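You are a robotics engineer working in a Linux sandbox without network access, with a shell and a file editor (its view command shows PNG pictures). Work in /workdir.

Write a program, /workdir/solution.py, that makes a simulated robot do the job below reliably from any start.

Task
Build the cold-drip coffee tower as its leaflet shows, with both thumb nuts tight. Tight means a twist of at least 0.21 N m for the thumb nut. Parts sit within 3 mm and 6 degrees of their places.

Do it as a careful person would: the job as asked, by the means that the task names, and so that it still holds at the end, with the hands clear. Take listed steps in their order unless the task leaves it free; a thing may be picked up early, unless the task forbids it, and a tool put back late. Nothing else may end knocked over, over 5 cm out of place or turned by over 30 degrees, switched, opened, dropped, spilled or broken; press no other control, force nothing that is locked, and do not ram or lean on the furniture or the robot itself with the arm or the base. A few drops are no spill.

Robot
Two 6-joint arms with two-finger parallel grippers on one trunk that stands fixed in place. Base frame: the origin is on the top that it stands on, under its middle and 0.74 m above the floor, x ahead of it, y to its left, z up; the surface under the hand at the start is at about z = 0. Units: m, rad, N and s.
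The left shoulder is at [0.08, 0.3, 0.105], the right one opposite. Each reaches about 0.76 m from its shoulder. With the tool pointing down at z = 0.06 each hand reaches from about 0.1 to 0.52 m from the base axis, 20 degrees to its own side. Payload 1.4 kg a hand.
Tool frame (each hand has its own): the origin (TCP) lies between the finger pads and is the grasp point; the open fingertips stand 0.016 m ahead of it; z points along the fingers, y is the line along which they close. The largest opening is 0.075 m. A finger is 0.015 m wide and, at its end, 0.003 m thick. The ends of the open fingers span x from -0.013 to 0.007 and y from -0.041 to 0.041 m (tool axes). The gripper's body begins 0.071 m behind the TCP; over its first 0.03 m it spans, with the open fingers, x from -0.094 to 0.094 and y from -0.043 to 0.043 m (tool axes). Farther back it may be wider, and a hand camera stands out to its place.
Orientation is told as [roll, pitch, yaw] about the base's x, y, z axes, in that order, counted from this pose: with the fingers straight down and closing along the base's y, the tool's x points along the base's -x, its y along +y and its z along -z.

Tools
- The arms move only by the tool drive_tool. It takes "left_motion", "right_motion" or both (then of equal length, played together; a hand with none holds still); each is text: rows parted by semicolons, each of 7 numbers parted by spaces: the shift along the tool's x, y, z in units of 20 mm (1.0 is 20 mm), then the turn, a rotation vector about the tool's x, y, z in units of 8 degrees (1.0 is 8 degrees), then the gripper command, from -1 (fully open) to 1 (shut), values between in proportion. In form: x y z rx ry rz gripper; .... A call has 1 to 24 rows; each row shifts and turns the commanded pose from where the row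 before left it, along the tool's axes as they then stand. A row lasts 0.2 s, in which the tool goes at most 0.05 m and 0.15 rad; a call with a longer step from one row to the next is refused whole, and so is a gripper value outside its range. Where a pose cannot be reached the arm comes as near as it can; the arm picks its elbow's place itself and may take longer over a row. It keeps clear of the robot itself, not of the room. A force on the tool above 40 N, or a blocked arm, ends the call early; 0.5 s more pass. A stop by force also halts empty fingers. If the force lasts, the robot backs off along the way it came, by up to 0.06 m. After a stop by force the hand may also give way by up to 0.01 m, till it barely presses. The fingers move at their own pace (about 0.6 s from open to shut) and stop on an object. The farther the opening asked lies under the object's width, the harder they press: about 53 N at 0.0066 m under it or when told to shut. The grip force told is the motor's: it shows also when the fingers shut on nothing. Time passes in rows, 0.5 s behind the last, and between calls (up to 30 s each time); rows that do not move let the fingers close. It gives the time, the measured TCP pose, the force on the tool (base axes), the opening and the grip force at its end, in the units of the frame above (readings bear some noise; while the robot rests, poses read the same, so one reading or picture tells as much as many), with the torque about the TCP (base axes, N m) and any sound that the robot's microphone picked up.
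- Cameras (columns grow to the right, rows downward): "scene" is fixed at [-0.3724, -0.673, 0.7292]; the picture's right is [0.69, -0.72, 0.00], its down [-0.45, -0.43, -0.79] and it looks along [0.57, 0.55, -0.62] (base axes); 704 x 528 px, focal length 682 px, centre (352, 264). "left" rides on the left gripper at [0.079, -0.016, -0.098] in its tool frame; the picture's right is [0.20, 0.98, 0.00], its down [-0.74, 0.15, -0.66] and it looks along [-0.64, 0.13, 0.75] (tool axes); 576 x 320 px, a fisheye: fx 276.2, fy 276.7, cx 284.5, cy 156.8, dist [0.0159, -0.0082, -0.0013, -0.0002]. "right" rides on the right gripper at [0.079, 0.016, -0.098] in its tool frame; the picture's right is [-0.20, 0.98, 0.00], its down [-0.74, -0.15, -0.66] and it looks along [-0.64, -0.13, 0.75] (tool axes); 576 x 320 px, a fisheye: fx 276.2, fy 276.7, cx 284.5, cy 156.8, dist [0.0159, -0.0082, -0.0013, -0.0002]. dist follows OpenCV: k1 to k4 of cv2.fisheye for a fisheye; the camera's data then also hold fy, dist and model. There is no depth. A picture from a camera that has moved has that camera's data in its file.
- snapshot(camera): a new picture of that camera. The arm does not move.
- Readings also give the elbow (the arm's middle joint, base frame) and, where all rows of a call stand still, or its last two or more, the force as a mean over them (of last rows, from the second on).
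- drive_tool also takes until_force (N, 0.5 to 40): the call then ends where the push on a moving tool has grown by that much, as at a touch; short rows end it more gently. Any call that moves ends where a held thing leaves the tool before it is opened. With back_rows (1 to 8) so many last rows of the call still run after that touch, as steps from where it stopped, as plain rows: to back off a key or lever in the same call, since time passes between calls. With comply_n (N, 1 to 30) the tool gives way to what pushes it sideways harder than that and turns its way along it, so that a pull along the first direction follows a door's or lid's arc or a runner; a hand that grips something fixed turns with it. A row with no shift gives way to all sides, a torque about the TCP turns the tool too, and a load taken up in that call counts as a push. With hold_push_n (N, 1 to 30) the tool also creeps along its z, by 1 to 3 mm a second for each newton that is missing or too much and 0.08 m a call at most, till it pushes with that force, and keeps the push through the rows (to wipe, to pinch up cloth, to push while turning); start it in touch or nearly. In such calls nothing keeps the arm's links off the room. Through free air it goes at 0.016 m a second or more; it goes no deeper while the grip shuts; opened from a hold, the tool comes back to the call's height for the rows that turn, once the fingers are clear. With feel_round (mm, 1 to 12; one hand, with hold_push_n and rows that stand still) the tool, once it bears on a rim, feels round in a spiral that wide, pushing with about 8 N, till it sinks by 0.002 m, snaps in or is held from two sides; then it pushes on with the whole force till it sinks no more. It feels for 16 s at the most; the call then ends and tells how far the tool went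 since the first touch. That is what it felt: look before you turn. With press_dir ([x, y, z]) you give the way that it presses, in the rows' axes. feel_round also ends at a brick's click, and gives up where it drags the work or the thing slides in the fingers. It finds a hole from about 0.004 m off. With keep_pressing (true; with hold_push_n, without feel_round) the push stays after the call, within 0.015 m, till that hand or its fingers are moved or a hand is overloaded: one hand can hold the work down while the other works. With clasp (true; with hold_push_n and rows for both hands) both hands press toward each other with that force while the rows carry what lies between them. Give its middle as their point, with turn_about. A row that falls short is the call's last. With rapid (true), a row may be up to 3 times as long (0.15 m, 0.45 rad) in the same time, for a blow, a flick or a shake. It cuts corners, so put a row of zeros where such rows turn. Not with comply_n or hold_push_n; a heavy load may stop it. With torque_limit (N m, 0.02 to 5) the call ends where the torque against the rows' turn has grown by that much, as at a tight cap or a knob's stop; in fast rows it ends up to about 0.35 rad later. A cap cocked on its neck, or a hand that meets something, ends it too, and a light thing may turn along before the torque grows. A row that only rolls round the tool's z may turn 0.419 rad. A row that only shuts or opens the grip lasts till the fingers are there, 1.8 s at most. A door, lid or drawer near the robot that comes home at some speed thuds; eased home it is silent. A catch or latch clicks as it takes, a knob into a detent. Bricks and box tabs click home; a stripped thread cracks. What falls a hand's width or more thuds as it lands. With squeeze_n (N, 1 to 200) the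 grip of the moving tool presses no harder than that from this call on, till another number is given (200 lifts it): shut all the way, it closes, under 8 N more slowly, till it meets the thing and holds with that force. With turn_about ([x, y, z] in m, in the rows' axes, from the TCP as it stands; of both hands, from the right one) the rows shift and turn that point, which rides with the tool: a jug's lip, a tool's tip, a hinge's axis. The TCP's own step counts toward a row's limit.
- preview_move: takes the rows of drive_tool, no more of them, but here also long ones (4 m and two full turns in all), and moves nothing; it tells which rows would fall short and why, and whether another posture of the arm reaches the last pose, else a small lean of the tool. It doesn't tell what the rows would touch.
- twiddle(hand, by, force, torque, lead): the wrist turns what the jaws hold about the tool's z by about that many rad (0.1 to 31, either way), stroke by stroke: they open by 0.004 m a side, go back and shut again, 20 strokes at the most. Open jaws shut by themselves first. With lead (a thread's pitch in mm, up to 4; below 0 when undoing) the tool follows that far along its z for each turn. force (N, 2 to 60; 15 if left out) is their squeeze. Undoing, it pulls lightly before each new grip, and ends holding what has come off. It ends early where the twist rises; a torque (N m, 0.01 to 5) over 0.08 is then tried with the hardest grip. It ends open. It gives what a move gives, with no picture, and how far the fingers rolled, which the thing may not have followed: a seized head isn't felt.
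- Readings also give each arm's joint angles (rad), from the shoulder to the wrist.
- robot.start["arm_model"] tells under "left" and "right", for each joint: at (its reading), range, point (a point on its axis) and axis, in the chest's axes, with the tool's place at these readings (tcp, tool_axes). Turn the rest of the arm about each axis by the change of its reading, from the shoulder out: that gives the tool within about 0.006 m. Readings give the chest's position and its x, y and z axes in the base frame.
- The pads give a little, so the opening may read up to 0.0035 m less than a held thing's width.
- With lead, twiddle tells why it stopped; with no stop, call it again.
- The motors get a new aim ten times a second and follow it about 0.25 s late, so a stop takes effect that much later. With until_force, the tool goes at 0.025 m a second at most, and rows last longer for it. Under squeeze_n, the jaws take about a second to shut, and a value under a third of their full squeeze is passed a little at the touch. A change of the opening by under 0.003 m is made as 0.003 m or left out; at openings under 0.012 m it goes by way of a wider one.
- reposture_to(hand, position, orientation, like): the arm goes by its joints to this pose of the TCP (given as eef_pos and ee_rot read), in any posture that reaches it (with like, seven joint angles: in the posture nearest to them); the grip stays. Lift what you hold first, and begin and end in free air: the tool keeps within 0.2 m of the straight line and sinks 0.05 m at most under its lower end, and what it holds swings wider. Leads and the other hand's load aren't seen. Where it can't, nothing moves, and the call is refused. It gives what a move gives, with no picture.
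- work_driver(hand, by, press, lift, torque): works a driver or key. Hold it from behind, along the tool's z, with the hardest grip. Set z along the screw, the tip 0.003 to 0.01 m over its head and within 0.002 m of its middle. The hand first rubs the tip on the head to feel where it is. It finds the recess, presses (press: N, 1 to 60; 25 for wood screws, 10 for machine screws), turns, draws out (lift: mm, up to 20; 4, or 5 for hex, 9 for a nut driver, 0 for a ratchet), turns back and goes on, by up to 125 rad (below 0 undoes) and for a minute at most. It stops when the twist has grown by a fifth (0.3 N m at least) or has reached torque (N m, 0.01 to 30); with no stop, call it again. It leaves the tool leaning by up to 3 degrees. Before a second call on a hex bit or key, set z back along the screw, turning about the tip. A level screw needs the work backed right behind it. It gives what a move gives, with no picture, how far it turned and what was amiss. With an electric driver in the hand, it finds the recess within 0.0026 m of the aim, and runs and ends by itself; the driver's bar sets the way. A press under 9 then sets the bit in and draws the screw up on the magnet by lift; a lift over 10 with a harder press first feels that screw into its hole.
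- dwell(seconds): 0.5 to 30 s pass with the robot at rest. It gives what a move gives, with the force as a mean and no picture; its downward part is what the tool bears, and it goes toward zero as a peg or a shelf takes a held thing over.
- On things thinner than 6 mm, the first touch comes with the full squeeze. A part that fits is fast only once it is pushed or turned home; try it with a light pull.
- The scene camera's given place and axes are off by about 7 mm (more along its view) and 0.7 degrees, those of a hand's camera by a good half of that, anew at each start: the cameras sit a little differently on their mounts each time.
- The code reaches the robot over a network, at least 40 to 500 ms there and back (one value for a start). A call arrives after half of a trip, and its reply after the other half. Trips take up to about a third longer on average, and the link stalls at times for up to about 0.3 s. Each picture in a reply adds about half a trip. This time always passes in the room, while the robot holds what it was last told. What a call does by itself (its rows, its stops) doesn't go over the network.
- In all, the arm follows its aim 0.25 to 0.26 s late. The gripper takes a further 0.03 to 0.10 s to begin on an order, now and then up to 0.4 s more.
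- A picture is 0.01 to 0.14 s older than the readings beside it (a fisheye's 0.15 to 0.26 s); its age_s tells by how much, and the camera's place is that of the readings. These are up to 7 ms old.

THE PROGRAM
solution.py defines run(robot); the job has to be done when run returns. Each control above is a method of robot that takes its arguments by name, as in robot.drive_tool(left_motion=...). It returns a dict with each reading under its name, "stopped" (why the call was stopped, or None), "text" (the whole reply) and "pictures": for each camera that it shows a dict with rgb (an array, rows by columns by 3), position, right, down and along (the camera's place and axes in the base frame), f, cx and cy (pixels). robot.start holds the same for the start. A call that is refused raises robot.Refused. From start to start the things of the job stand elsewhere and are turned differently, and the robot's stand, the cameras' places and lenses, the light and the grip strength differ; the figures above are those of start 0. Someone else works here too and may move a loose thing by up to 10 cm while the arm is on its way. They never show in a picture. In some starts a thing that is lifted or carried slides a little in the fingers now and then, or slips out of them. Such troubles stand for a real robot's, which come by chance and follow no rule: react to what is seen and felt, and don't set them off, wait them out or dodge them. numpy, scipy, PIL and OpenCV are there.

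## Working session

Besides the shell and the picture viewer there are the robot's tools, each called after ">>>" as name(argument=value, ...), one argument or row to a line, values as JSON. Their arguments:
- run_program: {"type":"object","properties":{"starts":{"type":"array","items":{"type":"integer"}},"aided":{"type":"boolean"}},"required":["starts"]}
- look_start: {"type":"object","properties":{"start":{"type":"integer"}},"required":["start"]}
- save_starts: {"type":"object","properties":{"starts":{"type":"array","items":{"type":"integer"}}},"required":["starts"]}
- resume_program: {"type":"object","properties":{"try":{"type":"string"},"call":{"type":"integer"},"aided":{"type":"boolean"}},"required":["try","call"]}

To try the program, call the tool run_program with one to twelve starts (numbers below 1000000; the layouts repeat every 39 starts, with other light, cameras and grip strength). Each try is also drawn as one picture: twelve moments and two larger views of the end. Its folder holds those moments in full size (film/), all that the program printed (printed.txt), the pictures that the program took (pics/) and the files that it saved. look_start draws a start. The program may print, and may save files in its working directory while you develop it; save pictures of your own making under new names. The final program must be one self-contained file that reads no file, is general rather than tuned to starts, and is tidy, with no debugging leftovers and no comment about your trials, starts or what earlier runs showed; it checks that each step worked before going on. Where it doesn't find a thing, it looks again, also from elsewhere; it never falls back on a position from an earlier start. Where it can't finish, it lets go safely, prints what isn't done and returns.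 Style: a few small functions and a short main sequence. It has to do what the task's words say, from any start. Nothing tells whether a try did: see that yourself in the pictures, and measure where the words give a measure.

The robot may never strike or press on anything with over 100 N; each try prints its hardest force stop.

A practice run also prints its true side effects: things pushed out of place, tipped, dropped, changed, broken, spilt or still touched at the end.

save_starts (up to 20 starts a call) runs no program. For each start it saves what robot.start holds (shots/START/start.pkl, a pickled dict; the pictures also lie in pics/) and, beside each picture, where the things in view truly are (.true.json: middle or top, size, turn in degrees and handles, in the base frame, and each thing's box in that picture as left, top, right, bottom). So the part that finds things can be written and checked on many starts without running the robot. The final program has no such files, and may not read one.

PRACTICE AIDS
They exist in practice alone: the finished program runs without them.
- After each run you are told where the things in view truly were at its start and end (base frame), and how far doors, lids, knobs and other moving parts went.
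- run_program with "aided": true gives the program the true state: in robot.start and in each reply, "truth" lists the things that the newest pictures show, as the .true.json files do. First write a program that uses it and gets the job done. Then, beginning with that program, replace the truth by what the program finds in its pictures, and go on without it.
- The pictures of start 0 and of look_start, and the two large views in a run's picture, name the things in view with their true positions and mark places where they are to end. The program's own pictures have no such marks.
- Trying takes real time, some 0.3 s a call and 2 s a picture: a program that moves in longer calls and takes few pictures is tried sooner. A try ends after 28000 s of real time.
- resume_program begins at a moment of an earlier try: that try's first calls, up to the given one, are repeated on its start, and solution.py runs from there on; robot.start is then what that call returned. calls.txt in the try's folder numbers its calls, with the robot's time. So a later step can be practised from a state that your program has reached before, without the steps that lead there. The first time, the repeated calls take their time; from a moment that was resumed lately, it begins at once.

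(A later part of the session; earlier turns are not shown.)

```bash
cd /workdir; cat src/g_find.py; sed -n 88,119p src/e_fit.py; cat dev/drift.py dev/strokes.py dev/lg.sh dev/st.sh
```

```text
# ---------------------------------------------------------------- finding things

FIXTURES = ('board', 'leaflet')
# How a loose thing may rest: the tilts of its axis, and whether that tilt is free to change.
ATTITUDES = [([0], 0), ([.2, .4, .8], 1), ([np.pi / 2], 0), ([np.pi], 0), ([2.5], 1)]
POSTURES = {'board': 1, 'leaflet': 1, 'base': 2, 'shelf': 2, 'tube': 3, 'lid': 5}


class Votes:
    """For each cell of the space over the table, the share of the views that show each material there."""
    LOW, HIGH = np.array([0, -.7, -.016]), np.array([.68, .76, .104])

    def __init__(self, views, known, cell):
        self.cell, self.shape = cell, ((self.HIGH - self.LOW) / cell).round().astype(int)
        self.shares, depths = np.zeros((self.shape.prod(), len(TINTS)), np.uint8), []
        coarse = np.mgrid[2:320:4, 2:576:4][::-1].reshape(2, -1).T
        for view in views:
            depth = np.where(view.inside(coarse), view.cast(known + view.limbs, view.rays(coarse))[0], 0)
            depths.append(ndimage.minimum_filter(depth.reshape(80, 144), 3))
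        for first in range(0, len(self.shares), 20000):
            cells = self.places(np.arange(first, min(first + 20000, len(self.shares))))
            sums, counts = np.zeros((len(cells), len(TINTS)), int), np.zeros((len(cells), 1))
            for view, depth in zip(views, depths):
                column, row = view.pixels(cells).round().astype(int).T
                seen = np.flatnonzero((column >= 0) & (column < 576) & (row >= 0) & (row < 320))
                seen = seen[norm(cells[seen] - view.pose[:3, 3], axis=1) < depth[row[seen] // 4, column[seen] // 4]]
                sums[seen] += view.materials[row[seen], column[seen]]
                counts[seen] += 1
            self.shares[first:first + 20000] = sums / np.maximum(counts + .5, 2.5)

    def places(self, numbers):
        return np.transpose(np.unravel_index(numbers, self.shape)) * self.cell + self.LOW

    def mismatch(self, poses, points, colours, expected):
        """How little the votes around each pose follow those that a thing would get: 0 fully, 1 not at all."""
        cells = np.clip(((carry(poses, points) - self.LOW) / self.cell + .5).astype(int), 0, self.shape - 1)
        shares = self.shares[np.ravel_multi_index(np.moveaxis(cells, -1, 0), self.shape), colours] / 255
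        pattern = (expected - expected.mean()) / expected.std()
        return 1 - shares @ pattern / len(pattern) / np.hypot(shares.std(-1), .1)


@lru_cache(None)
def template(kind):
    """Points in and around a thing, counted from its middle, each with a colour and the votes that it would get."""
    thing, rng = Thing(kind, shift()), np.random.default_rng(0)
    points = thing.points[rng.integers(len(thing.points), size=9000)]
    points = points + rng.normal(0, {'board': (.06, .06, .004), 'leaflet': .04, 'base': .02}.get(kind, .012), points.shape)
    points = points[(points[:, 2] > -.012) & (points[:, 2] < .09)]
    shares = np.zeros((len(points), len(COLOURS) + 1))
    for heading, tilt in zip(np.arange(24) * 2.4, np.linspace(.3, 1.1, 24)):
        for_each = pointing(np.sin(heading) if kind == 'leaflet' else heading, tilt)[:3, 2]
        eye = thing.middle - for_each * (3 if kind == 'board' else .4)
        shares[np.arange(len(points)), thing.meet(eye, unit(points - eye))[1]] += 1 / 24
    weights = shares[:, :len(TINTS)].mean(0)
    colours = rng.choice(len(TINTS), len(points), p=unit(weights ** .35 * (weights > .08 * weights.max())) ** 2)
    expected = shares[np.arange(len(points)), colours]
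    chosen = rng.choice(len(points), 500, replace=False, p=unit(.3 + abs(expected - .4)) ** 2)
    return points[chosen] - thing.middle, colours[chosen], expected[chosen]


def distinct(poses, costs, count, gap):
    """The numbers of cheap poses that differ in place or in the way they point, with not too many in one place."""
    costs, chosen = costs.copy(), []
    while len(chosen) < count and costs.min() < np.inf:
        chosen.append(costs.argmin())
        turned, away = norm(poses[:, :3, 2:] - poses[chosen[-1], :3, 2:], axis=1).T * [[2], [1 / gap]]
        costs += np.where(np.hypot(turned, away) < 1, np.inf, (away < 4) * .6 / count)
    return chosen


def guesses(votes, kind, tilts, free, rng):
    """The likeliest poses of a kind of thing in one attitude, found by climbing from random ones."""
    thing, (points, colours, expected) = Thing(kind, shift()), template(kind)
    count, size, main = 6000, norm(points, axis=1).mean(), np.bincount(colours, expected).argmax()
    seeds = votes.places(np.flatnonzero(votes.shares[:, main] > 100))
    if not len(seeds):
        return []
    yaws, rolls = rng.uniform(-np.pi, np.pi, (2, count)) * (.02 if kind in FIXTURES else 1)
    poses = shift(*seeds[rng.integers(len(seeds), size=count)].T) @ spin(2, yaws) @ spin(1, rng.choice(tilts, count)) @ spin(2, rolls)
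    poses = poses @ shift(*-rng.choice(points[(colours == main) & (expected > .6)], count).T)
    lowest = poses[:, 2, 3] + (poses[:, 2, :3] @ (thing.points[::1 + len(thing.points) // 80] - thing.middle).T).min(1)
    poses[:, 2, 3] += rng.choice([0] if kind in FIXTURES else [0, .01, .01, .035], count) - lowest
    costs = np.concatenate([votes.mismatch(some, points[:200], colours[:200], expected[:200]) for some in np.split(poses, 12)])
    for keep, rounds, reach in (200, 14, .3), (50, 25, .15), (20, 40, .06):
        poses = poses[distinct(poses, costs, keep, .3 * size)]
        costs = votes.mismatch(poses, points, colours, expected)
        for _ in range(rounds):
            steps = rng.normal(0, reach, (len(poses), 6)) * (rng.random((len(poses), 6)) < .5)
            tried = nudge(steps * ([size, size, 0, 0, 0, .3] if kind in FIXTURES else [size, size, .02, free, free, 1]))
            tried[:, :3, :3], tried[:, :3, 3] = tried[:, :3, :3] @ poses[:, :3, :3], tried[:, :3, 3] + poses[:, :3, 3]
            new = votes.mismatch(tried, points, colours, expected)
            poses[new < costs], costs = tried[new < costs], np.minimum(new, costs)
    return [(costs[i], poses[i] @ shift(*-thing.middle)) for i in distinct(poses, costs, 7, .5 * size)]


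def showing(views, thing, scene):
    """The nearest views in which a thing is mostly in sight."""
    def share(view):
        points = carry(inv(view.pose) @ view.pose_of(thing), thing.points[::1 + len(thing.points) // 40])
        free = view.cast(scene + view.limbs, unit(points))[0] > norm(points, axis=1) - .01
        return (free & view.inside(view.pixels(carry(view.pose, points)))).mean()

    views = sorted(views, key=lambda view: norm(view.pose[:3, 3] - thing.centre))
    return list(islice((view for view in views if share(view) > (.2 if thing.kind in FIXTURES else .45)), 9))


def explained(views, thing, scene):
    """By how much area, on average over the views, a thing makes the pictures look more as they do."""
    gains = [0]
    for view in views:
        spots = view.pixels(carry(view.pose_of(thing), thing.points))
        low, high = np.clip([spots.min(0), spots.max(0) + 1], 0, [576, 320]).astype(int)
        stride = 1 + int(np.prod(high - low) ** .5 / 50)
        pixels = np.mgrid[low[0]:high[0]:stride, low[1]:high[1]:stride].reshape(2, -1).T
        rays = view.rays(pixels)
        (reach, _, colour), (behind, _, usual) = view.cast([thing], rays), view.cast(scene + view.limbs, rays)
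        shown = (reach < behind + .002) & view.inside(pixels)
        likely = np.c_[view.materials[pixels[shown, 1], pixels[shown, 0]] / 255, np.full(shown.sum(), .2)]
        rows = np.arange(len(likely))
        gains.append((likely[rows, colour[shown]] - likely[rows, usual[shown]]) @ (reach[shown] * stride / view.focal[0]) ** 2)
    return sum(gains) / (len(views) + .5)


def plausible(thing, scene):
    """1 for a thing that rests upright on others; less if it hovers, sinks into them or is upside down."""
    gap = min(other.distance(carry(thing.pose, thing.points)).min() for other in scene)
    return (.3 + .7 * np.exp(-(gap / .0045) ** 4)) * (.7 if thing.pose[2, 2] < -.2 else 1)


class Guess:
    """A thing fitted alone to the views, starting from a pose, with a score for how well it accounts for them."""

    def __init__(self, kind, pose, views, scene, level=False):
        self.thing = thing = Thing(kind, pose)
        self.views, self.support = showing(views, thing, scene), 0
        spread = [8, 8, .1, .01, .01, 1.5] if kind in FIXTURES else [3, 3, .2, .05, .05, 5] if level else [3, 3, 3, 5, 5, 5]
        root = adjoint(shift(*thing.middle)) * np.multiply(spread, [MM] * 3 + [DEG] * 3)
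        if self.views:
            count, support, _ = fit(self.views, [thing], scene, [], root @ root.T, 4)[1][thing]
            self.support = support * count / (count + 20) * (1.12 if level else 1)
        self.rate(scene)

    def rate(self, scene):
        self.area = explained(self.views, self.thing, scene)
        self.score = self.support * self.area * plausible(self.thing, scene)


def levelled(thing, scene):
    """The pose of a nearly upright thing when it stands level on what is under its middle."""
    x, y, z = thing.centre
    heights = [z - other.meet(carry(inv(other.pose), np.array([[x, y, z]]))[0], -other.pose[2:3, :3])[0][0] for other in scene]
    return shift(x, y, max(0, *heights)) @ spin(2, np.arctan2(thing.pose[1, 0], thing.pose[0, 0])) @ shift(*-thing.middle * [1, 1, 0])


def flipped(thing):
    """A thing's pose with its bulkiest part the other way up."""
    bulk = shift(*max(thing.solids, key=lambda solid: len(solid.points)).ball[0])
    return thing.pose @ bulk @ spin(0, np.pi) @ inv(bulk)


def bore_shade(views, pose):
    """How much darker than its rim the upper mouth of a nut's bore shows; its outline is alike either way up."""
    rings = spin(2, np.arange(12) * np.pi / 6)[:, :3, 0] * np.array([.003, .006])[:, None, None] + [0, 0, .014 * (pose[2, 2] > 0)]
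    reds = [ndimage.map_coordinates(view.rgb[..., 0] + 8., view.pixels(carry(pose, np.vstack(rings))).T[::-1], order=1, mode='nearest')
            for view in views]
    return np.diff(np.log(reds).reshape(-1, 2, 12).mean((0, 2)))[0]


def polished(best, scene, rng):
    """The best of a guess and of fits that start near it."""
    kind, middle = best.thing.kind, shift(*best.thing.middle)
    tries, lean = {'board': (12, 0), 'leaflet': (12, 0), 'nut': (36, .6)}.get(kind, (7, .12))
    for _ in range(tries):
        if best.support > .72:
            break
        step = rng.normal(0, [.002, .002, .002, lean, lean, .05] if lean else [.015, .015, 0, 0, 0, .03])
        best = max(best, Guess(kind, best.thing.pose @ middle @ nudge(step) @ inv(middle), best.views, scene), key=lambda guess: guess.score)
    if best.thing.pose[2, 2] < (.8 if kind == 'nut' else -.2):
        best = max(best, Guess(kind, flipped(best.thing), best.views, scene), key=lambda guess: guess.score)
    if best.thing.pose[2, 2] > .85:
        best = max(best, Guess(kind, levelled(best.thing, scene), best.views, scene, True), key=lambda guess: guess.score)
    return best


def haunts(rig, thing):
    """Where a thing that has gone missing may be: where it was last seen, where it stood before, and in the tower."""
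    poses = [] if thing.rested is None else [thing.pose, thing.rested]
    for step in STEPS:
        if poses and step.kind == thing.kind and rig.one('base') in rig.things:
            poses += [rig.one('base').pose @ shift(step.x * MM, 0, z * MM) for z in range(int(step.seat), int(step.rim) + 7, 6)]
    return poses


def find(rig, views, kinds, need):
    """Looks in the views for the lost things of some kinds; tells whether any showed with the needed support."""
    for view in views:
        view.locate()
    scene, wanted, count = rig.things + rig.fixed, [thing for thing in rig.lost if thing.kind in kinds], len(rig.lost)
    cell = .008 if all(thing.kind in ('base', *FIXTURES) for thing in wanted) else .0045
    votes = Votes(views, [thing for thing in scene if thing.kind not in ('table', 'board')], cell)
    options = [Guess(thing.kind, pose, views, scene) for thing in wanted for pose in haunts(rig, thing)]
    for kind in sorted({thing.kind for thing in wanted}):
        found = [guess for attitude in ATTITUDES[:POSTURES.get(kind, 4)] for guess in guesses(votes, kind, *attitude, rig.rng)]
        options += [Guess(kind, pose, views, scene) for cost, pose in found if cost < min(cost for cost, _ in found) + .27]
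    while options:
        best = max(options, key=lambda guess: guess.score)
        options.remove(best)
        best = polished(best, scene, rig.rng) if best.support > .17 and best.score > 0 else best
        rig.guesses = getattr(rig, 'guesses', []) + [best]  # DEV
        if best.support > need and best.score > 0:
            thing = next(thing for thing in rig.lost if thing.kind == best.thing.kind)
            either = best.thing.pose @ spin(2, np.array([0, np.pi]))
            thing.local = thing.rested = max(either, key=lambda pose: np.trace(inv(thing.pose) @ pose))
            thing.unclear = best.support < .52 or thing.pose[2, 2] < -.2 or thing.kind == 'nut'
            best.thing = thing  # DEV
            rig.lost.remove(thing)
            rig.doubt(thing, (8, 8, .1, .01, .01, 1)) if thing.kind in FIXTURES else rig.loosen(thing, 1.5)
            scene = rig.things + rig.fixed
            options = [guess for guess in options if any(guess.thing.kind == other.kind for other in rig.lost)]
            for guess in options:
                if norm(guess.thing.centre - thing.centre) < .2:
                    guess.rate(scene)
    return len(rig.lost) < count
                    motion[number, :, size * arms.index(thing.holder):][:, :MOUNT.start] = view.tool(thing.holder)[1]
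                elif thing.holder in things:
                    motion[number, :, size * len(arms) + 6 * things.index(thing.holder):][:, :6] = adjoint(thing.holder.pose)
            if view.arm in arms:
                motion[:, :, size * arms.index(view.arm):][:, :, :size] -= view.locate()
            outline = Outline(view, things, scene)
            slope = np.zeros((len(outline.owner), len(state)))
            for number in np.unique(outline.owner):
                slope[outline.owner == number] = outline.slope[outline.owner == number] @ motion[number]
            outline.doubt = np.minimum(np.sqrt((slope @ doubt * slope).sum(1)), 12) * (1 if turn == 0 else 2) + .3 * (rounds - turn)
            outline.search(int(4 + 2.2 * outline.doubt.max(initial=0)))
            slopes.append(slope)
            outlines.append(outline)
        slope, start = np.vstack(slopes), state
        found, strength, sharp, widths, owner = [np.concatenate([getattr(outline, name) for outline in outlines])
                                                 for name in ('found', 'strength', 'sharp', 'doubt', 'owner')]
        for cooling in 1, 1, .7, .5, .35, .2, .1, 0, 0:
            width = np.hypot(.7, widths * cooling)[:, None]
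            share = strength * np.exp(-((found - (slope @ (state - start))[:, None]) / width) ** 2 / 2)
            trust = share.sum(1) / (share.sum(1) + .15)
            target = (share * found).sum(1) / (share.sum(1) + 1e-12) + slope @ start
            weighted = slope.T * trust / (NOISE ** 2 + (widths * cooling) ** 2)
            doubt = inv(prior + weighted @ slope)
            state = doubt @ (weighted @ target)
        for arm, old, step in zip(arms, errors, state[:size * len(arms)].reshape(-1, size)):
            arm.errors = old + step
            arm.correct()
        for thing, old, step in zip(things, poses, state[size * len(arms):].reshape(-1, 6)):
            thing.local = old @ nudge(step)
    counts = np.bincount(owner, minlength=len(things))
    parts = [np.bincount(owner, each, len(things)) / np.maximum(counts, 1) for each in (trust, sharp)]
    return (doubt + doubt.T) / 2, dict(zip(things, zip(counts, *parts)))
# true offsets from the base's middle at the checkpoints (level towers only)
import sys,pickle,numpy as np,glob,re
for d in sorted(sum([glob.glob('/workdir/runs/%s_start*'%r) for r in sys.argv[1:]],[])):
    txt=open(d+'/out.txt').read(); ck={int(b):int(a) for a,b in re.findall(r'\[(\d+) t.*CHECKPOINT (\d+)',txt)}
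    if 15 not in ck: continue
    log=pickle.load(open(d+'/log.pkl','rb')); st={}; rows={}; ck[16]=len(log)-1
    for i,e in enumerate(log):
        for t in e[2].get('truth') or []: st[t['name']]=t
        for k in 1,5,6,9,11,13,16:
            if ck[k]==i: rows[k]=dict(st)
    if st['tower base']['tilt']: continue
    o=lambda k,n:'%d,%d'%tuple(((np.array(rows[k][n]['centre'])-rows[k]['tower base']['centre'])[:2]*1e3).round())
    print(d[14:],'| car',*[o(k,'coffee carafe') for k in(1,9,16)],'| gro',*[o(k,'grounds cylinder') for k in(5,6,9,11,13,16)],'| str',*[o(k,'coffee strainer') for k in(6,9,11,13,16)],'| slips',len(re.findall('# drive_tool.*left the tool',txt)),'strokes',txt.count('STROKE'))
    size={n:t['size'] for n,t in st.items()}
print(size)
# per stroke: where the nut's axis lies in the tool frame at the grip and at the end, and how the base moved
import sys; sys.path.insert(0,'/workdir/dev')
from rerun import *
import re
run=int(sys.argv[1]); S=module('src_%03d'%run); S.say=lambda *a:0; grip=S.Rig.grip; st={}
def base(rig):
    u=[t for t in rig.robot.truth if t['name']=='tower base']; return u and (np.array(u[0]['centre']),u[0]['tilt'])
def grip2(rig,arm,o,**k):
    F=sys._getframe(1)
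    if F.f_code.co_name!='stroke': return grip(rig,arm,o,**k)
    nut=F.f_locals['nut']; rel=lambda:(S.carry(S.inv(arm.pose)@S.on_rod(nut),np.array([[0,0,.0135]]))[0]-[-.001,0,.01])*1e3
    if o==0: st['a']=rel(); st['b']=base(rig); grip(rig,arm,o,**k); st['a2']=rel(); st['w']=arm.width; return
    b=base(rig); e=rel(); w=arm.width; F2=arm.pose[:3,:3].T@arm.force; grip(rig,arm,o,**k)
    print(rig.robot.i,'firm' if F.f_locals['firm'] else 'free','%.0f'%np.degrees(rig.turned),'t%.0f'%np.degrees(np.arccos(-arm.pose[2,2])),st['a'].round(1),'->',e.round(1),'open',rel().round(1),'w %.1f %.1f'%(1e3*st['w'],1e3*w),'base',(b and st['b']) and (((b[0]-st['b'][0])*1e3).round()[:2],b[1]),flush=True)
S.Rig.grip=grip2
for s in map(int,sys.argv[2:]):
    ck={int(b):int(a) for a,b in re.findall(r'\[(\d+) t.*CHECKPOINT (\d+)',open(folder(run,s)+'/out.txt').read())}
    for k in 11,13: print('==',s,k); rerun(S,run,s,ck[k])
#!/bin/sh
# lg.sh run start from to
awk -v a=$3 -v b=$4 '{n=substr($1,2)+0} n>=a && n<=b' /workdir/runs/$1_start$2/out.txt | sed 's/ t=[0-9]* r=[0-9]*//; s/np.True_/T/; s/np.False_/F/; s/False/F/g; s/True/T/g; s/[,()]//g; s/  */ /g; s/\[ /[/g; s/; the commanded pose is now the measured one//' | cut -c1-${5:-190}
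#!/bin/sh
# st.sh run start : compact stroke log
grep -h 'STROKE\|SWEEP\|PRINT\|DONE.*nut' /workdir/runs/$1_start$2/out.txt | sed 's/STROKE//; s/before: //; s/ t=[0-9]* r=[0-9]*//; s/np.True_/T/; s/np.False_/F/; s/False/F/g; s/True/T/g; s/[,()]//g; s/ w 0.0/ w/; s/  */ /g; s/0\.\([0-9]\)/.\1/g; s/\.0 / /g' | cut -c1-135
```

```bash
cd /workdir; export OMP_NUM_THREADS=1 OPENBLAS_NUM_THREADS=1; python dev/drift.py 017 018; dev/st.sh 018 55; grep -h REVIEW runs/018_start*/out.txt | cut -c1-520 | sed 's/tube[^;]*; //g; s/  */ /g'
```

```text
017_start2 | car -1,-1 -2,0 -2,0 | gro 1,0 0,0 0,0 0,0 1,0 1,0 | str 1,-1 1,-1 1,-1 1,0 1,0 | slips 0 strokes 59
017_start20 | car 0,1 2,1 1,1 | gro 0,0 0,0 0,0 0,-1 -3,1 -3,1 | str 0,-1 0,-1 0,-2 -4,1 -4,1 | slips 1 strokes 68
017_start3 | car -1,-1 -2,-1 -1,-1 | gro -1,0 -1,0 -1,0 -1,0 -1,0 -1,0 | str -1,0 -1,0 -1,0 -1,0 -1,0 | slips 0 strokes 53
017_start4 | car -1,0 -2,-1 -2,-1 | gro -1,1 -1,0 -1,0 -1,1 -1,0 -1,0 | str -2,0 -2,0 -2,0 -3,-1 -3,-1 | slips 1 strokes 58
017_start6 | car 0,1 -1,1 -1,1 | gro 0,1 0,0 0,0 0,1 0,1 0,1 | str 0,0 0,1 0,1 0,1 0,1 | slips 0 strokes 59
018_start40 | car -1,0 -1,0 0,1 | gro 0,1 0,0 0,0 -1,0 -1,0 -1,0 | str 0,1 0,1 -2,1 -2,1 -2,1 | slips 1 strokes 61
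018_start48 | car -1,1 -1,1 -1,1 | gro 0,0 0,0 0,0 0,1 0,0 0,0 | str 1,0 1,0 0,1 0,0 0,0 | slips 3 strokes 60
018_start55 | car 0,-1 0,-1 0,-1 | gro -1,-1 -1,-1 -1,-1 1,-1 1,-2 1,-2 | str 0,-1 0,-1 2,-2 3,-2 3,-2 | slips 12 strokes 63
018_start59 | car -1,1 -2,1 -1,1 | gro 0,0 0,0 0,0 1,0 0,0 0,0 | str 1,-1 1,-1 2,-1 1,-1 1,-1 | slips 1 strokes 60
018_start62 | car 1,-1 0,-2 0,-2 | gro -2,-2 -2,-2 -1,-1 -1,-2 -1,-1 -1,-1 | str -1,-3 0,-2 -1,-3 -1,-2 -1,-2 | slips 0 strokes 64
018_start73 | car -1,1 -2,0 -2,1 | gro 0,0 0,0 0,0 0,1 0,1 0,1 | str 1,2 1,2 1,2 0,2 0,2 | slips 3 strokes 52
018_start75 | car 0,1 0,0 0,0 | gro 0,-1 -1,-1 -1,-1 -1,0 0,0 0,0 | str 0,-1 0,-1 0,-1 0,0 0,0 | slips 0 strokes 61
018_start76 | car -1,-1 0,0 0,-1 | gro 1,-1 1,0 1,0 1,0 2,0 2,0 | str 2,0 2,0 2,0 3,0 3,0 | slips 3 strokes 57
{'tower base': [0.2, 0.11, 0.219], 'coffee carafe': [0.058, 0.058, 0.066], 'spacer tube': [0.018, 0.018, 0.08], 'tower shelf': [0.18, 0.072, 0.01], 'grounds cylinder': [0.052, 0.052, 0.054], 'coffee strainer': [0.044, 0.044, 0.046], 'water flask': [0.058, 0.058, 0.079], 'flask lid': [0.058, 0.058, 0.03], 'thumb nut': [0.028, 0.028, 0.014], 'blue work board': [0.86, 0.33, 0.032], 'coffee tower leaflet': [0.42, 0.193, 0.265]}
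[101] PRINT Setback at the tube: the tube slid in the fingers. 
[112] PRINT Setback at the tube: the tube is not where it was. 
[373] PRINT Setback at the shelf: no way to take the shelf. 
[665] PRINT Setback at the shelf: stopped in row 6 left hand: the held thing left the tool; the commanded pose is now the measured one.
[728] PRINT Setback at the shelf: stopped in row 5 left hand: the held thing left the tool; the commanded pose is now the measured one.
[796] PRINT Setback at the shelf: a pose is out of reach. 
[804] PRINT Setback at the shelf: the shelf is not where it was. 
[944] DONE mount nut setbacks 0 err[3.9 .4 .3] tilt .7/0 [-74.7 .1 213.2]
[944] SWEEP 90 right t 45
[958] 90 free z 213.11 w264 13.5 F [2.9 -4.9 .7] M .1 nut [.13 .065 .23] -12 base [.192 .109 .12] 35 0 TW 
[965] 89 free z 212.86 w252 16.2 F [1.7 -3.8 -.4] M .1 nut [.13 .065 .23] -11 base [.192 .109 .12] 35 0 TW 
[971] 89 free z 212.50 w256 11.6 F [1 -3.4 1.1] M .14 nut [.13 .065 .229] 16 base [.192 .109 .12] 35 0 TW 
[976] 89 free z 212.19 w256 11.3 F [2.7 -3.9 -3.5] M .12 nut [.13 .065 .229] 69 base [.192 .109 .12] 35 0 TW 
[981] 89 free z 211.85 w256 11.6 F [1.8 -3.9 -.4] M .1 nut [.13 .065 .229] -21 base [.192 .109 .12] 35 0 TW 
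[986] 90 free z 211.54 w256 11.4 F [2.2 -5.3 -.2] M .11 nut [.13 .065 .228] -111 base [.192 .109 .12] 35 0 TW 
[991] 89 free z 211.24 w256 11.2 F [1.8 -4.6 .5] M .08 nut [.13 .065 .228] 159 base [.192 .109 .12] 35 0 TW 
[996] 90 free z 21.88 w256 9.4 F [2 -4.5 -1.3] M .11 nut [.13 .065 .228] 69 base [.192 .109 .12] 35 0 TW 
[1001] 89 free z 21.58 w252 16.4 F [1.5 -4.3 -2.3] M .12 nut [.13 .065 .228] -21 base [.191 .109 .12] 35 0 TW 
[1006] 90 free z 21.27 w252 16.1 F [1.8 -4.1 -.6] M .11 nut [.13 .065 .227] -111 base [.191 .109 .12] 35 0 TW 
[1011] 89 free z 209.95 w252 16.4 F [2.2 -2.4 -.4] M .12 nut [.13 .065 .227] 159 base [.191 .109 .12] 35 0 TW 
[1016] 89 free z 209.63 w256 11.6 F [1.9 -4.9 -.4] M .12 nut [.13 .065 .227] 69 base [.191 .109 .12] 35 0 TW 
[1021] 90 free z 209.29 w256 1.8 F [2.3 -3.3 -.5] M .09 nut [.13 .065 .226] -21 base [.191 .109 .12] 35 0 TW 
[1026] 89 free z 208.97 w256 11.3 F [1.3 -4 -.8] M .11 nut [.13 .065 .226] -111 base [.191 .109 .12] 35 0 TW 
[1031] 89 free z 208.62 w256 1.9 F [2 -4.3 -.3] M .09 nut [.13 .065 .226] 159 base [.191 .109 .12] 35 0 TW 
[1037] 89 free z 208.31 w252 16.7 F [2.6 -3.5 -1.7] M .15 nut [.13 .065 .225] 69 base [.191 .109 .12] 35 0 TW 
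[1042] 90 free z 207.96 w256 12.2 F [3 -4.1 .7] M .11 nut [.13 .065 .225] -21 base [.191 .109 .12] 36 0 TW 
[1047] 89 free z 207.59 w256 11.2 F [3 -4.6 -1.4] M .12 nut [.13 .065 .225] -112 base [.191 .109 .12] 36 0 TW 
[1053] 90 free z 207.25 w256 11.5 F [2.3 -4.6 .5] M .12 nut [.13 .065 .224] 158 base [.191 .109 .12] 36 0 TW 
[1059] 90 free z 206.88 w252 16 F [1.7 -4 -1.5] M .1 nut [.13 .065 .224] 69 base [.191 .109 .12] 36 0 TW 
[1064] 89 free z 206.54 w256 11.9 F [2.1 -4 -.6] M .12 nut [.13 .065 .224] -21 base [.191 .109 .12] 36 0 TW 
[1069] 89 free z 206.15 w256 1.3 F [1.1 -3.7 .0] M .11 nut [.13 .065 .223] -111 base [.191 .109 .12] 36 0 TW 
[1075] 90 free z 205.76 w256 11.2 F [2.1 -3.7 -.1] M .13 nut [.13 .065 .223] 159 base [.191 .109 .12] 36 0 TW 
[1091] 68 firm z 205.49 w248 58.2 F [1.6 -4.2 .1] M .27 nut [.13 .065 .223] 9 base [.191 .109 .12] 36 0 TW [16 10 13 14 13 17 18 19 18 
[1102] 27 firm z 205.32 w264 58.3 F [3.7 4 3.7] M .25 nut [.13 .065 .223] 72 base [.191 .109 .12] 35 0 TW [27 37 47 27]
[1109] 4 firm z 205.41 w252 57.9 F [4.3 3.1 3.4] M .54 nut [.13 .065 .223] 68 base [.191 .109 .12] 35 0 TW [57]
[1110] DONE screw nut setbacks 0 err[ 2.2 2.2 -1.5] tilt 1.8/0 [-75.2 1.4 205.4]
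[1151] DONE mount nut setbacks 0 err[ 7.5 -4.8 .2] tilt 1.0/0 [ 74.9 .9 213.5]
[1151] SWEEP 80 left t 50
[1162] 80 free z 213.36 w256 14.7 F [-2.3 -3.9 -5.5] M .1 nut [.252 .152 .23] -96 base [.191 .109 .12] 35 0 TW 
[1167] 79 free z 213.13 w252 15.1 F [-2.6 -1.6 -3.3] M .11 nut [.252 .152 .23] 175 base [.191 .109 .12] 35 0 TW 
[1176] 80 free z 212.92 w252 15.5 F [-1.9 -3.3 -4.6] M .13 nut [.253 .152 .229] 85 base [.191 .109 .12] 35 0 TW 
[1181] 80 free z 212.68 w268 13.3 F [-3.5 -3.3 -4.4] M .16 nut [.253 .152 .229] 3 base [.191 .109 .12] 35 0 TW 
[1186] 80 free z 212.42 w272 15.4 F [-3.5 -2.6 -5.2] M .12 nut [.253 .152 .229] -76 base [.191 .109 .12] 35 0 TW 
[1191] 80 free z 212.16 w256 15.8 F [-2.3 -4.8 -4.9] M .08 nut [.253 .152 .229] -143 base [.191 .109 .12] 35 0 TW 
[1197] 80 free z 211.91 w256 9 F [-2.4 -3.2 -2.5] M .08 nut [.253 .152 .228] 13 base [.191 .109 .12] 35 0 TW 
[1203] 79 free z 211.71 w252 14.5 F [-1.9 -3.3 -3.5] M .1 nut [.253 .152 .228] 4 base [.191 .109 .12] 35 0 TW 
[1208] 80 free z 211.41 w252 14.6 F [-2.6 -3 -5.2] M .12 nut [.253 .152 .228] -5 base [.191 .109 .12] 35 0 TW 
[1215] 80 free z 211.14 w252 15 F [-2 -2.4 -4.3] M .11 nut [.253 .152 .227] -139 base [.191 .109 .12] 35 0 TW 
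[1220] 79 free z 21.83 w256 15.1 F [-2.7 -3.4 -2.9] M .07 nut [.253 .152 .227] 13 base [.192 .109 .12] 35 0 TW 
[1225] 79 free z 21.58 w252 15.5 F [-1.6 -3.3 -2.5] M .06 nut [.253 .152 .227] 4 base [.192 .109 .12] 35 0 TW 
[1230] 80 free z 21.26 w252 15.2 F [-2.2 -3.4 -3.3] M .06 nut [.253 .152 .226] -51 base [.192 .109 .12] 35 0 TW 
[1235] 80 free z 209.98 w252 15.6 F [-1.7 -3.2 -4.7] M .1 nut [.253 .152 .226] -14 base [.192 .109 .12] 35 0 TW 
[1240] 79 free z 209.70 w256 15.3 F [-3 -3.3 -4.0] M .11 nut [.253 .152 .226] 13 base [.192 .109 .12] 35 0 TW 
[1245] 80 free z 209.37 w252 15.1 F [-2.5 -2.7 -4.5] M .09 nut [.253 .152 .226] 4 base [.192 .109 .12] 35 0 TW 
[1250] 80 free z 209.10 w252 14.6 F [-2.5 -3.4 -4.2] M .09 nut [.253 .152 .225] -5 base [.192 .109 .12] 35 0 TW 
[1255] 79 free z 208.86 w252 14.9 F [-2.8 -2.9 -3.6] M .07 nut [.253 .152 .225] -141 base [.192 .109 .12] 35 0 TW 
[1260] 80 free z 208.54 w256 15 F [-3 -3 -5.0] M .04 nut [.253 .152 .225] 13 base [.192 .109 .12] 35 0 TW 
[1265] 79 free z 208.19 w252 14.8 F [-2.8 -2.2 -2.8] M .1 nut [.253 .152 .224] 4 base [.192 .109 .12] 35 0 TW 
[1271] 79 free z 207.88 w252 14.8 F [-3.2 -3.2 -3.1] M .1 nut [.253 .152 .224] -5 base [.192 .109 .12] 35 0 TW 
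[1276] 79 free z 207.65 w256 14.6 F [-2.5 -3.2 -3.4] M .1 nut [.253 .152 .224] -14 base [.192 .109 .12] 35 0 TW 
[1281] 80 free z 207.30 w252 14.5 F [-3.2 -3.4 -3.9] M .07 nut [.253 .152 .223] 13 base [.192 .109 .12] 35 0 TW 
[1286] 80 free z 206.99 w256 14.8 F [-2.3 -3.7 -3.9] M .07 nut [.253 .152 .223] 41 base [.192 .109 .12] 35 0 TW 
[1291] 79 free z 206.64 w252 13.9 F [-3 -1.1 -2.4] M .08 nut [.253 .152 .223] -9 base [.192 .109 .12] 35 0 TW 
[1298] 79 free z 206.42 w  F [-1.6 -2.7 -.3] M .01 nut [.253 .153 .223] -12 base [.192 .109 .12] 35 0 TW 
[1305] 81 free z 206.24 w 4 F [ -.9 .9] M .01 nut [.253 .153 .223] -15 base [.192 .109 .12] 35 0 TW 
[1316] 82 free z 206.17 w004 .1 F [1.4 .8 1.0] M -.03 nut [.253 .153 .223] -17 base [.192 .109 .12] 36 0 TW 
[1325] 81 free z 206.08 w 28 F [.6 .1 1.0] M .01 nut [.253 .153 .223] -18 base [.192 .11 .12] 35 0 TW 
[1332] 81 free z 206.06 w028  F [-1.6 -1.2 .3] M -.01 nut [.253 .153 .223] -18 base [.192 .11 .12] 35 0 TW 
[1339] 81 free z 206.00 w004 .1 F [-.1 -.1 1.0] M  nut [.253 .153 .223] -18 base [.192 .11 .12] 35 0 TW 
[1346] 80 free z 205.99 w .1 F [.6 -.4 .0] M .03 nut [.253 .153 .223] -18 base [.192 .11 .12] 35 0 TW 
[1357] 80 free z 205.92 w  F [-.7 .5 -.7] M .01 nut [.253 .153 .223] -18 base [.192 .11 .12] 35 0 TW 
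[1364] 80 free z 205.85 w  F [.5 -.2 .8] M .04 nut [.253 .153 .223] -19 base [.192 .11 .12] 35 0 TW 
[1371] 80 free z 205.91 w008  F [.3 .6 .6] M .03 nut [.253 .153 .223] -19 base [.192 .11 .12] 35 0 TW 
[1379] 12 firm z 206.10 w248 58.5 F [-2.6 -5 5.4] M .62 nut [.253 .153 .223] -28 base [.192 .11 .12] 35 0 TW [45 66]
[1387] 12 firm z 206.20 w248 57.7 F [-1 -5.2 5.9] M .61 nut [.253 .153 .223] -28 base [.192 .11 .12] 35 0 TW [-1 65]
[1388] DONE screw nut setbacks 0 err[ 6.2 -4.6 .9] tilt .5/0 [ 73.9 .8 206.2]
[1482] PRINT The tower is built. 
[1076 t=1904 r=4757] REVIEW [] carafe [-0.7 0.7 0.8] m0; shelf [-0.5 0.6 0.6] m0; grounds [-1. 0.3 0.8] m0; strainer [-0.7 -0.4 0.1] m0; shelf [0. 0.4 0.8] m0; nut [-0.3 0.4 -6.9] m0; nut [ 0.5 0.3 -7.1] m0; flask [-0.3 -0.4 0.4] m0; lid [ 0.2 -0.4 0.3] m0
[1019 t=1786 r=4824] REVIEW [] carafe [-0.8 -1.3 0.7] m0; shelf [-0.4 -0.2 0.3] m0; grounds [-0.5 0.4 0.4] m0; strainer [-0.4 -0.6 0.2] m0; shelf [-0.7 -0.5 0.5] m0; nut [-0.7 -0.3 -7.3] m0; nut [ 0.2 0.1 -7.5] m0; flask [-0.6 0.7 0.5] m0; lid [0.1 0.6 0.4] m0
[1480 t=2826 r=6488] REVIEW [] carafe [-0.9 -0.4 0.9] m0; shelf [-0.9 -0.1 0.5] m0; grounds [-0.6 -2. 1.2] m0; strainer [ 0.9 -2.6 0.6] m0; shelf [-0.5 0. 0.7] m0; nut [-0.7 0.9 -7.2] m0; nut [-0.1 0.4 -6.9] m0; flask [-0.3 -0.3 0.7] m0; lid [-0.1 0.3 0.2] m0
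[959 t=1688 r=4490] REVIEW [] carafe [-0.9 -1.5 1. ] m0; shelf [-0.5 -0.6 0.6] m0; grounds [-1.6 -0.2 0.9] m0; strainer [-1.9 0.7 0. ] m0; shelf [-0.5 -0.9 0.8] m0; nut [ 0.2 -0.4 -7. ] m0; nut [ 0.7 -0.5 -7.2] m0; flask [-0.8 -1. 0.6] m0; lid [-0.5 0.2 0.6] m0
[1106 t=2151 r=5026] REVIEW [] carafe [-1. -1.1 0.8] m0; shelf [-0.7 -0. 0.2] m0; grounds [-0.1 0.8 0.6] m0; strainer [1.3 0.9 0.3] m0; shelf [-0.6 -0.4 0.5] m0; nut [-0.6 -0.2 -7.4] m0; nut [ 0.2 0.3 -7.3] m0; flask [ 0.9 -0.5 0.4] m0; lid [ 1.4 -0.2 -0. ] m0
[1000 t=1862 r=5031] REVIEW [] carafe [-0.2 -0. 0.8] m0; shelf [0.7 1. 0.5] m0; grounds [0.2 2.4 0.8] m0; strainer [-0.4 3.4 -1. ] m0; shelf [-0.1 -0.2 0.2] m0; nut [ 0.1 -0.7 -7.2] m0; nut [ 0.7 0.1 -7.4] m0; flask [0.1 0.3 0.5] m0; lid [-0.7 0.1 0.1] m0
[1001 t=2216 r=5328] REVIEW [] carafe [-1.8 -0. 1. ] m0; shelf [0.5 0.3 0.6] m0; grounds [-1.8 -0.1 0.8] m0; strainer [-2.6 -0.3 0.1] m0; shelf [-0.1 -1.3 0.5] m0; nut [-0.9 -0.2 -7.3] m0; nut [ 0. -0.6 -7.1] m0; flask [-0.1 0.1 0.7] m0; lid [0.6 0.2 0.7] m0
[1031 t=1940 r=5676] REVIEW [] carafe [0. 1.3 0.8] m0; shelf [-0.5 -0.2 0.4] m0; grounds [ 1.7 -0. 1.1] m0; strainer [ 2.7 1.4 -0.5] m0; shelf [ 0. -0.3 0.6] m0; nut [-1.1 -0.1 -7.2] m0; nut [-0.2 -0.3 -6.9] m0; flask [0.3 0.3 0.6] m0; lid [0.5 0.8 0.5] m0
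[1040 t=2095 r=5191] REVIEW [] carafe [-0.5 -2.1 0.8] m0; shelf [-0.1 -1. 0.6] m0; grounds [-0.8 0.9 0.7] m0; strainer [-1.6 0.4 -0. ] m0; shelf [ 0. -0.7 0.5] m0; nut [-0.7 -0.6 -7.4] m0; nut [ 0.2 0.1 -7.4] m0; flask [ 0.8 -1. 0.6] m0; lid [ 1.3 -0.3 0.3] m0
[1075 t=1862 r=5672] REVIEW [] carafe [-0.2 0.5 0.8] m0; shelf [-0.5 0.4 0.5] m0; grounds [-0.2 0.3 0.9] m0; strainer [-0.2 -1.5 0.6] m0; shelf [-0.3 0.6 0.5] m0; nut [-0.2 1.7 -7.4] m0; nut [ 0.4 0.6 -7.5] m0; flask [-1.3 -0.7 0.7] m0; lid [-0.9 0.6 0.3] m0
[1040 t=2033 r=4944] REVIEW [] carafe [ 0.2 -0.5 1. ] m0; shelf [-0.5 -0.2 0.4] m0; grounds [1.3 1.6 0.7] m0; strainer [1.7 2.2 0.1] m0; shelf [-0.2 0.3 0.5] m0; nut [-0.3 -0. -7.4] m0; nut [ 0.2 0.4 -7.4] m0; flask [ 1.1 -0.7 0.5] m0; lid [-0.1 -0.2 0.5] m0
```

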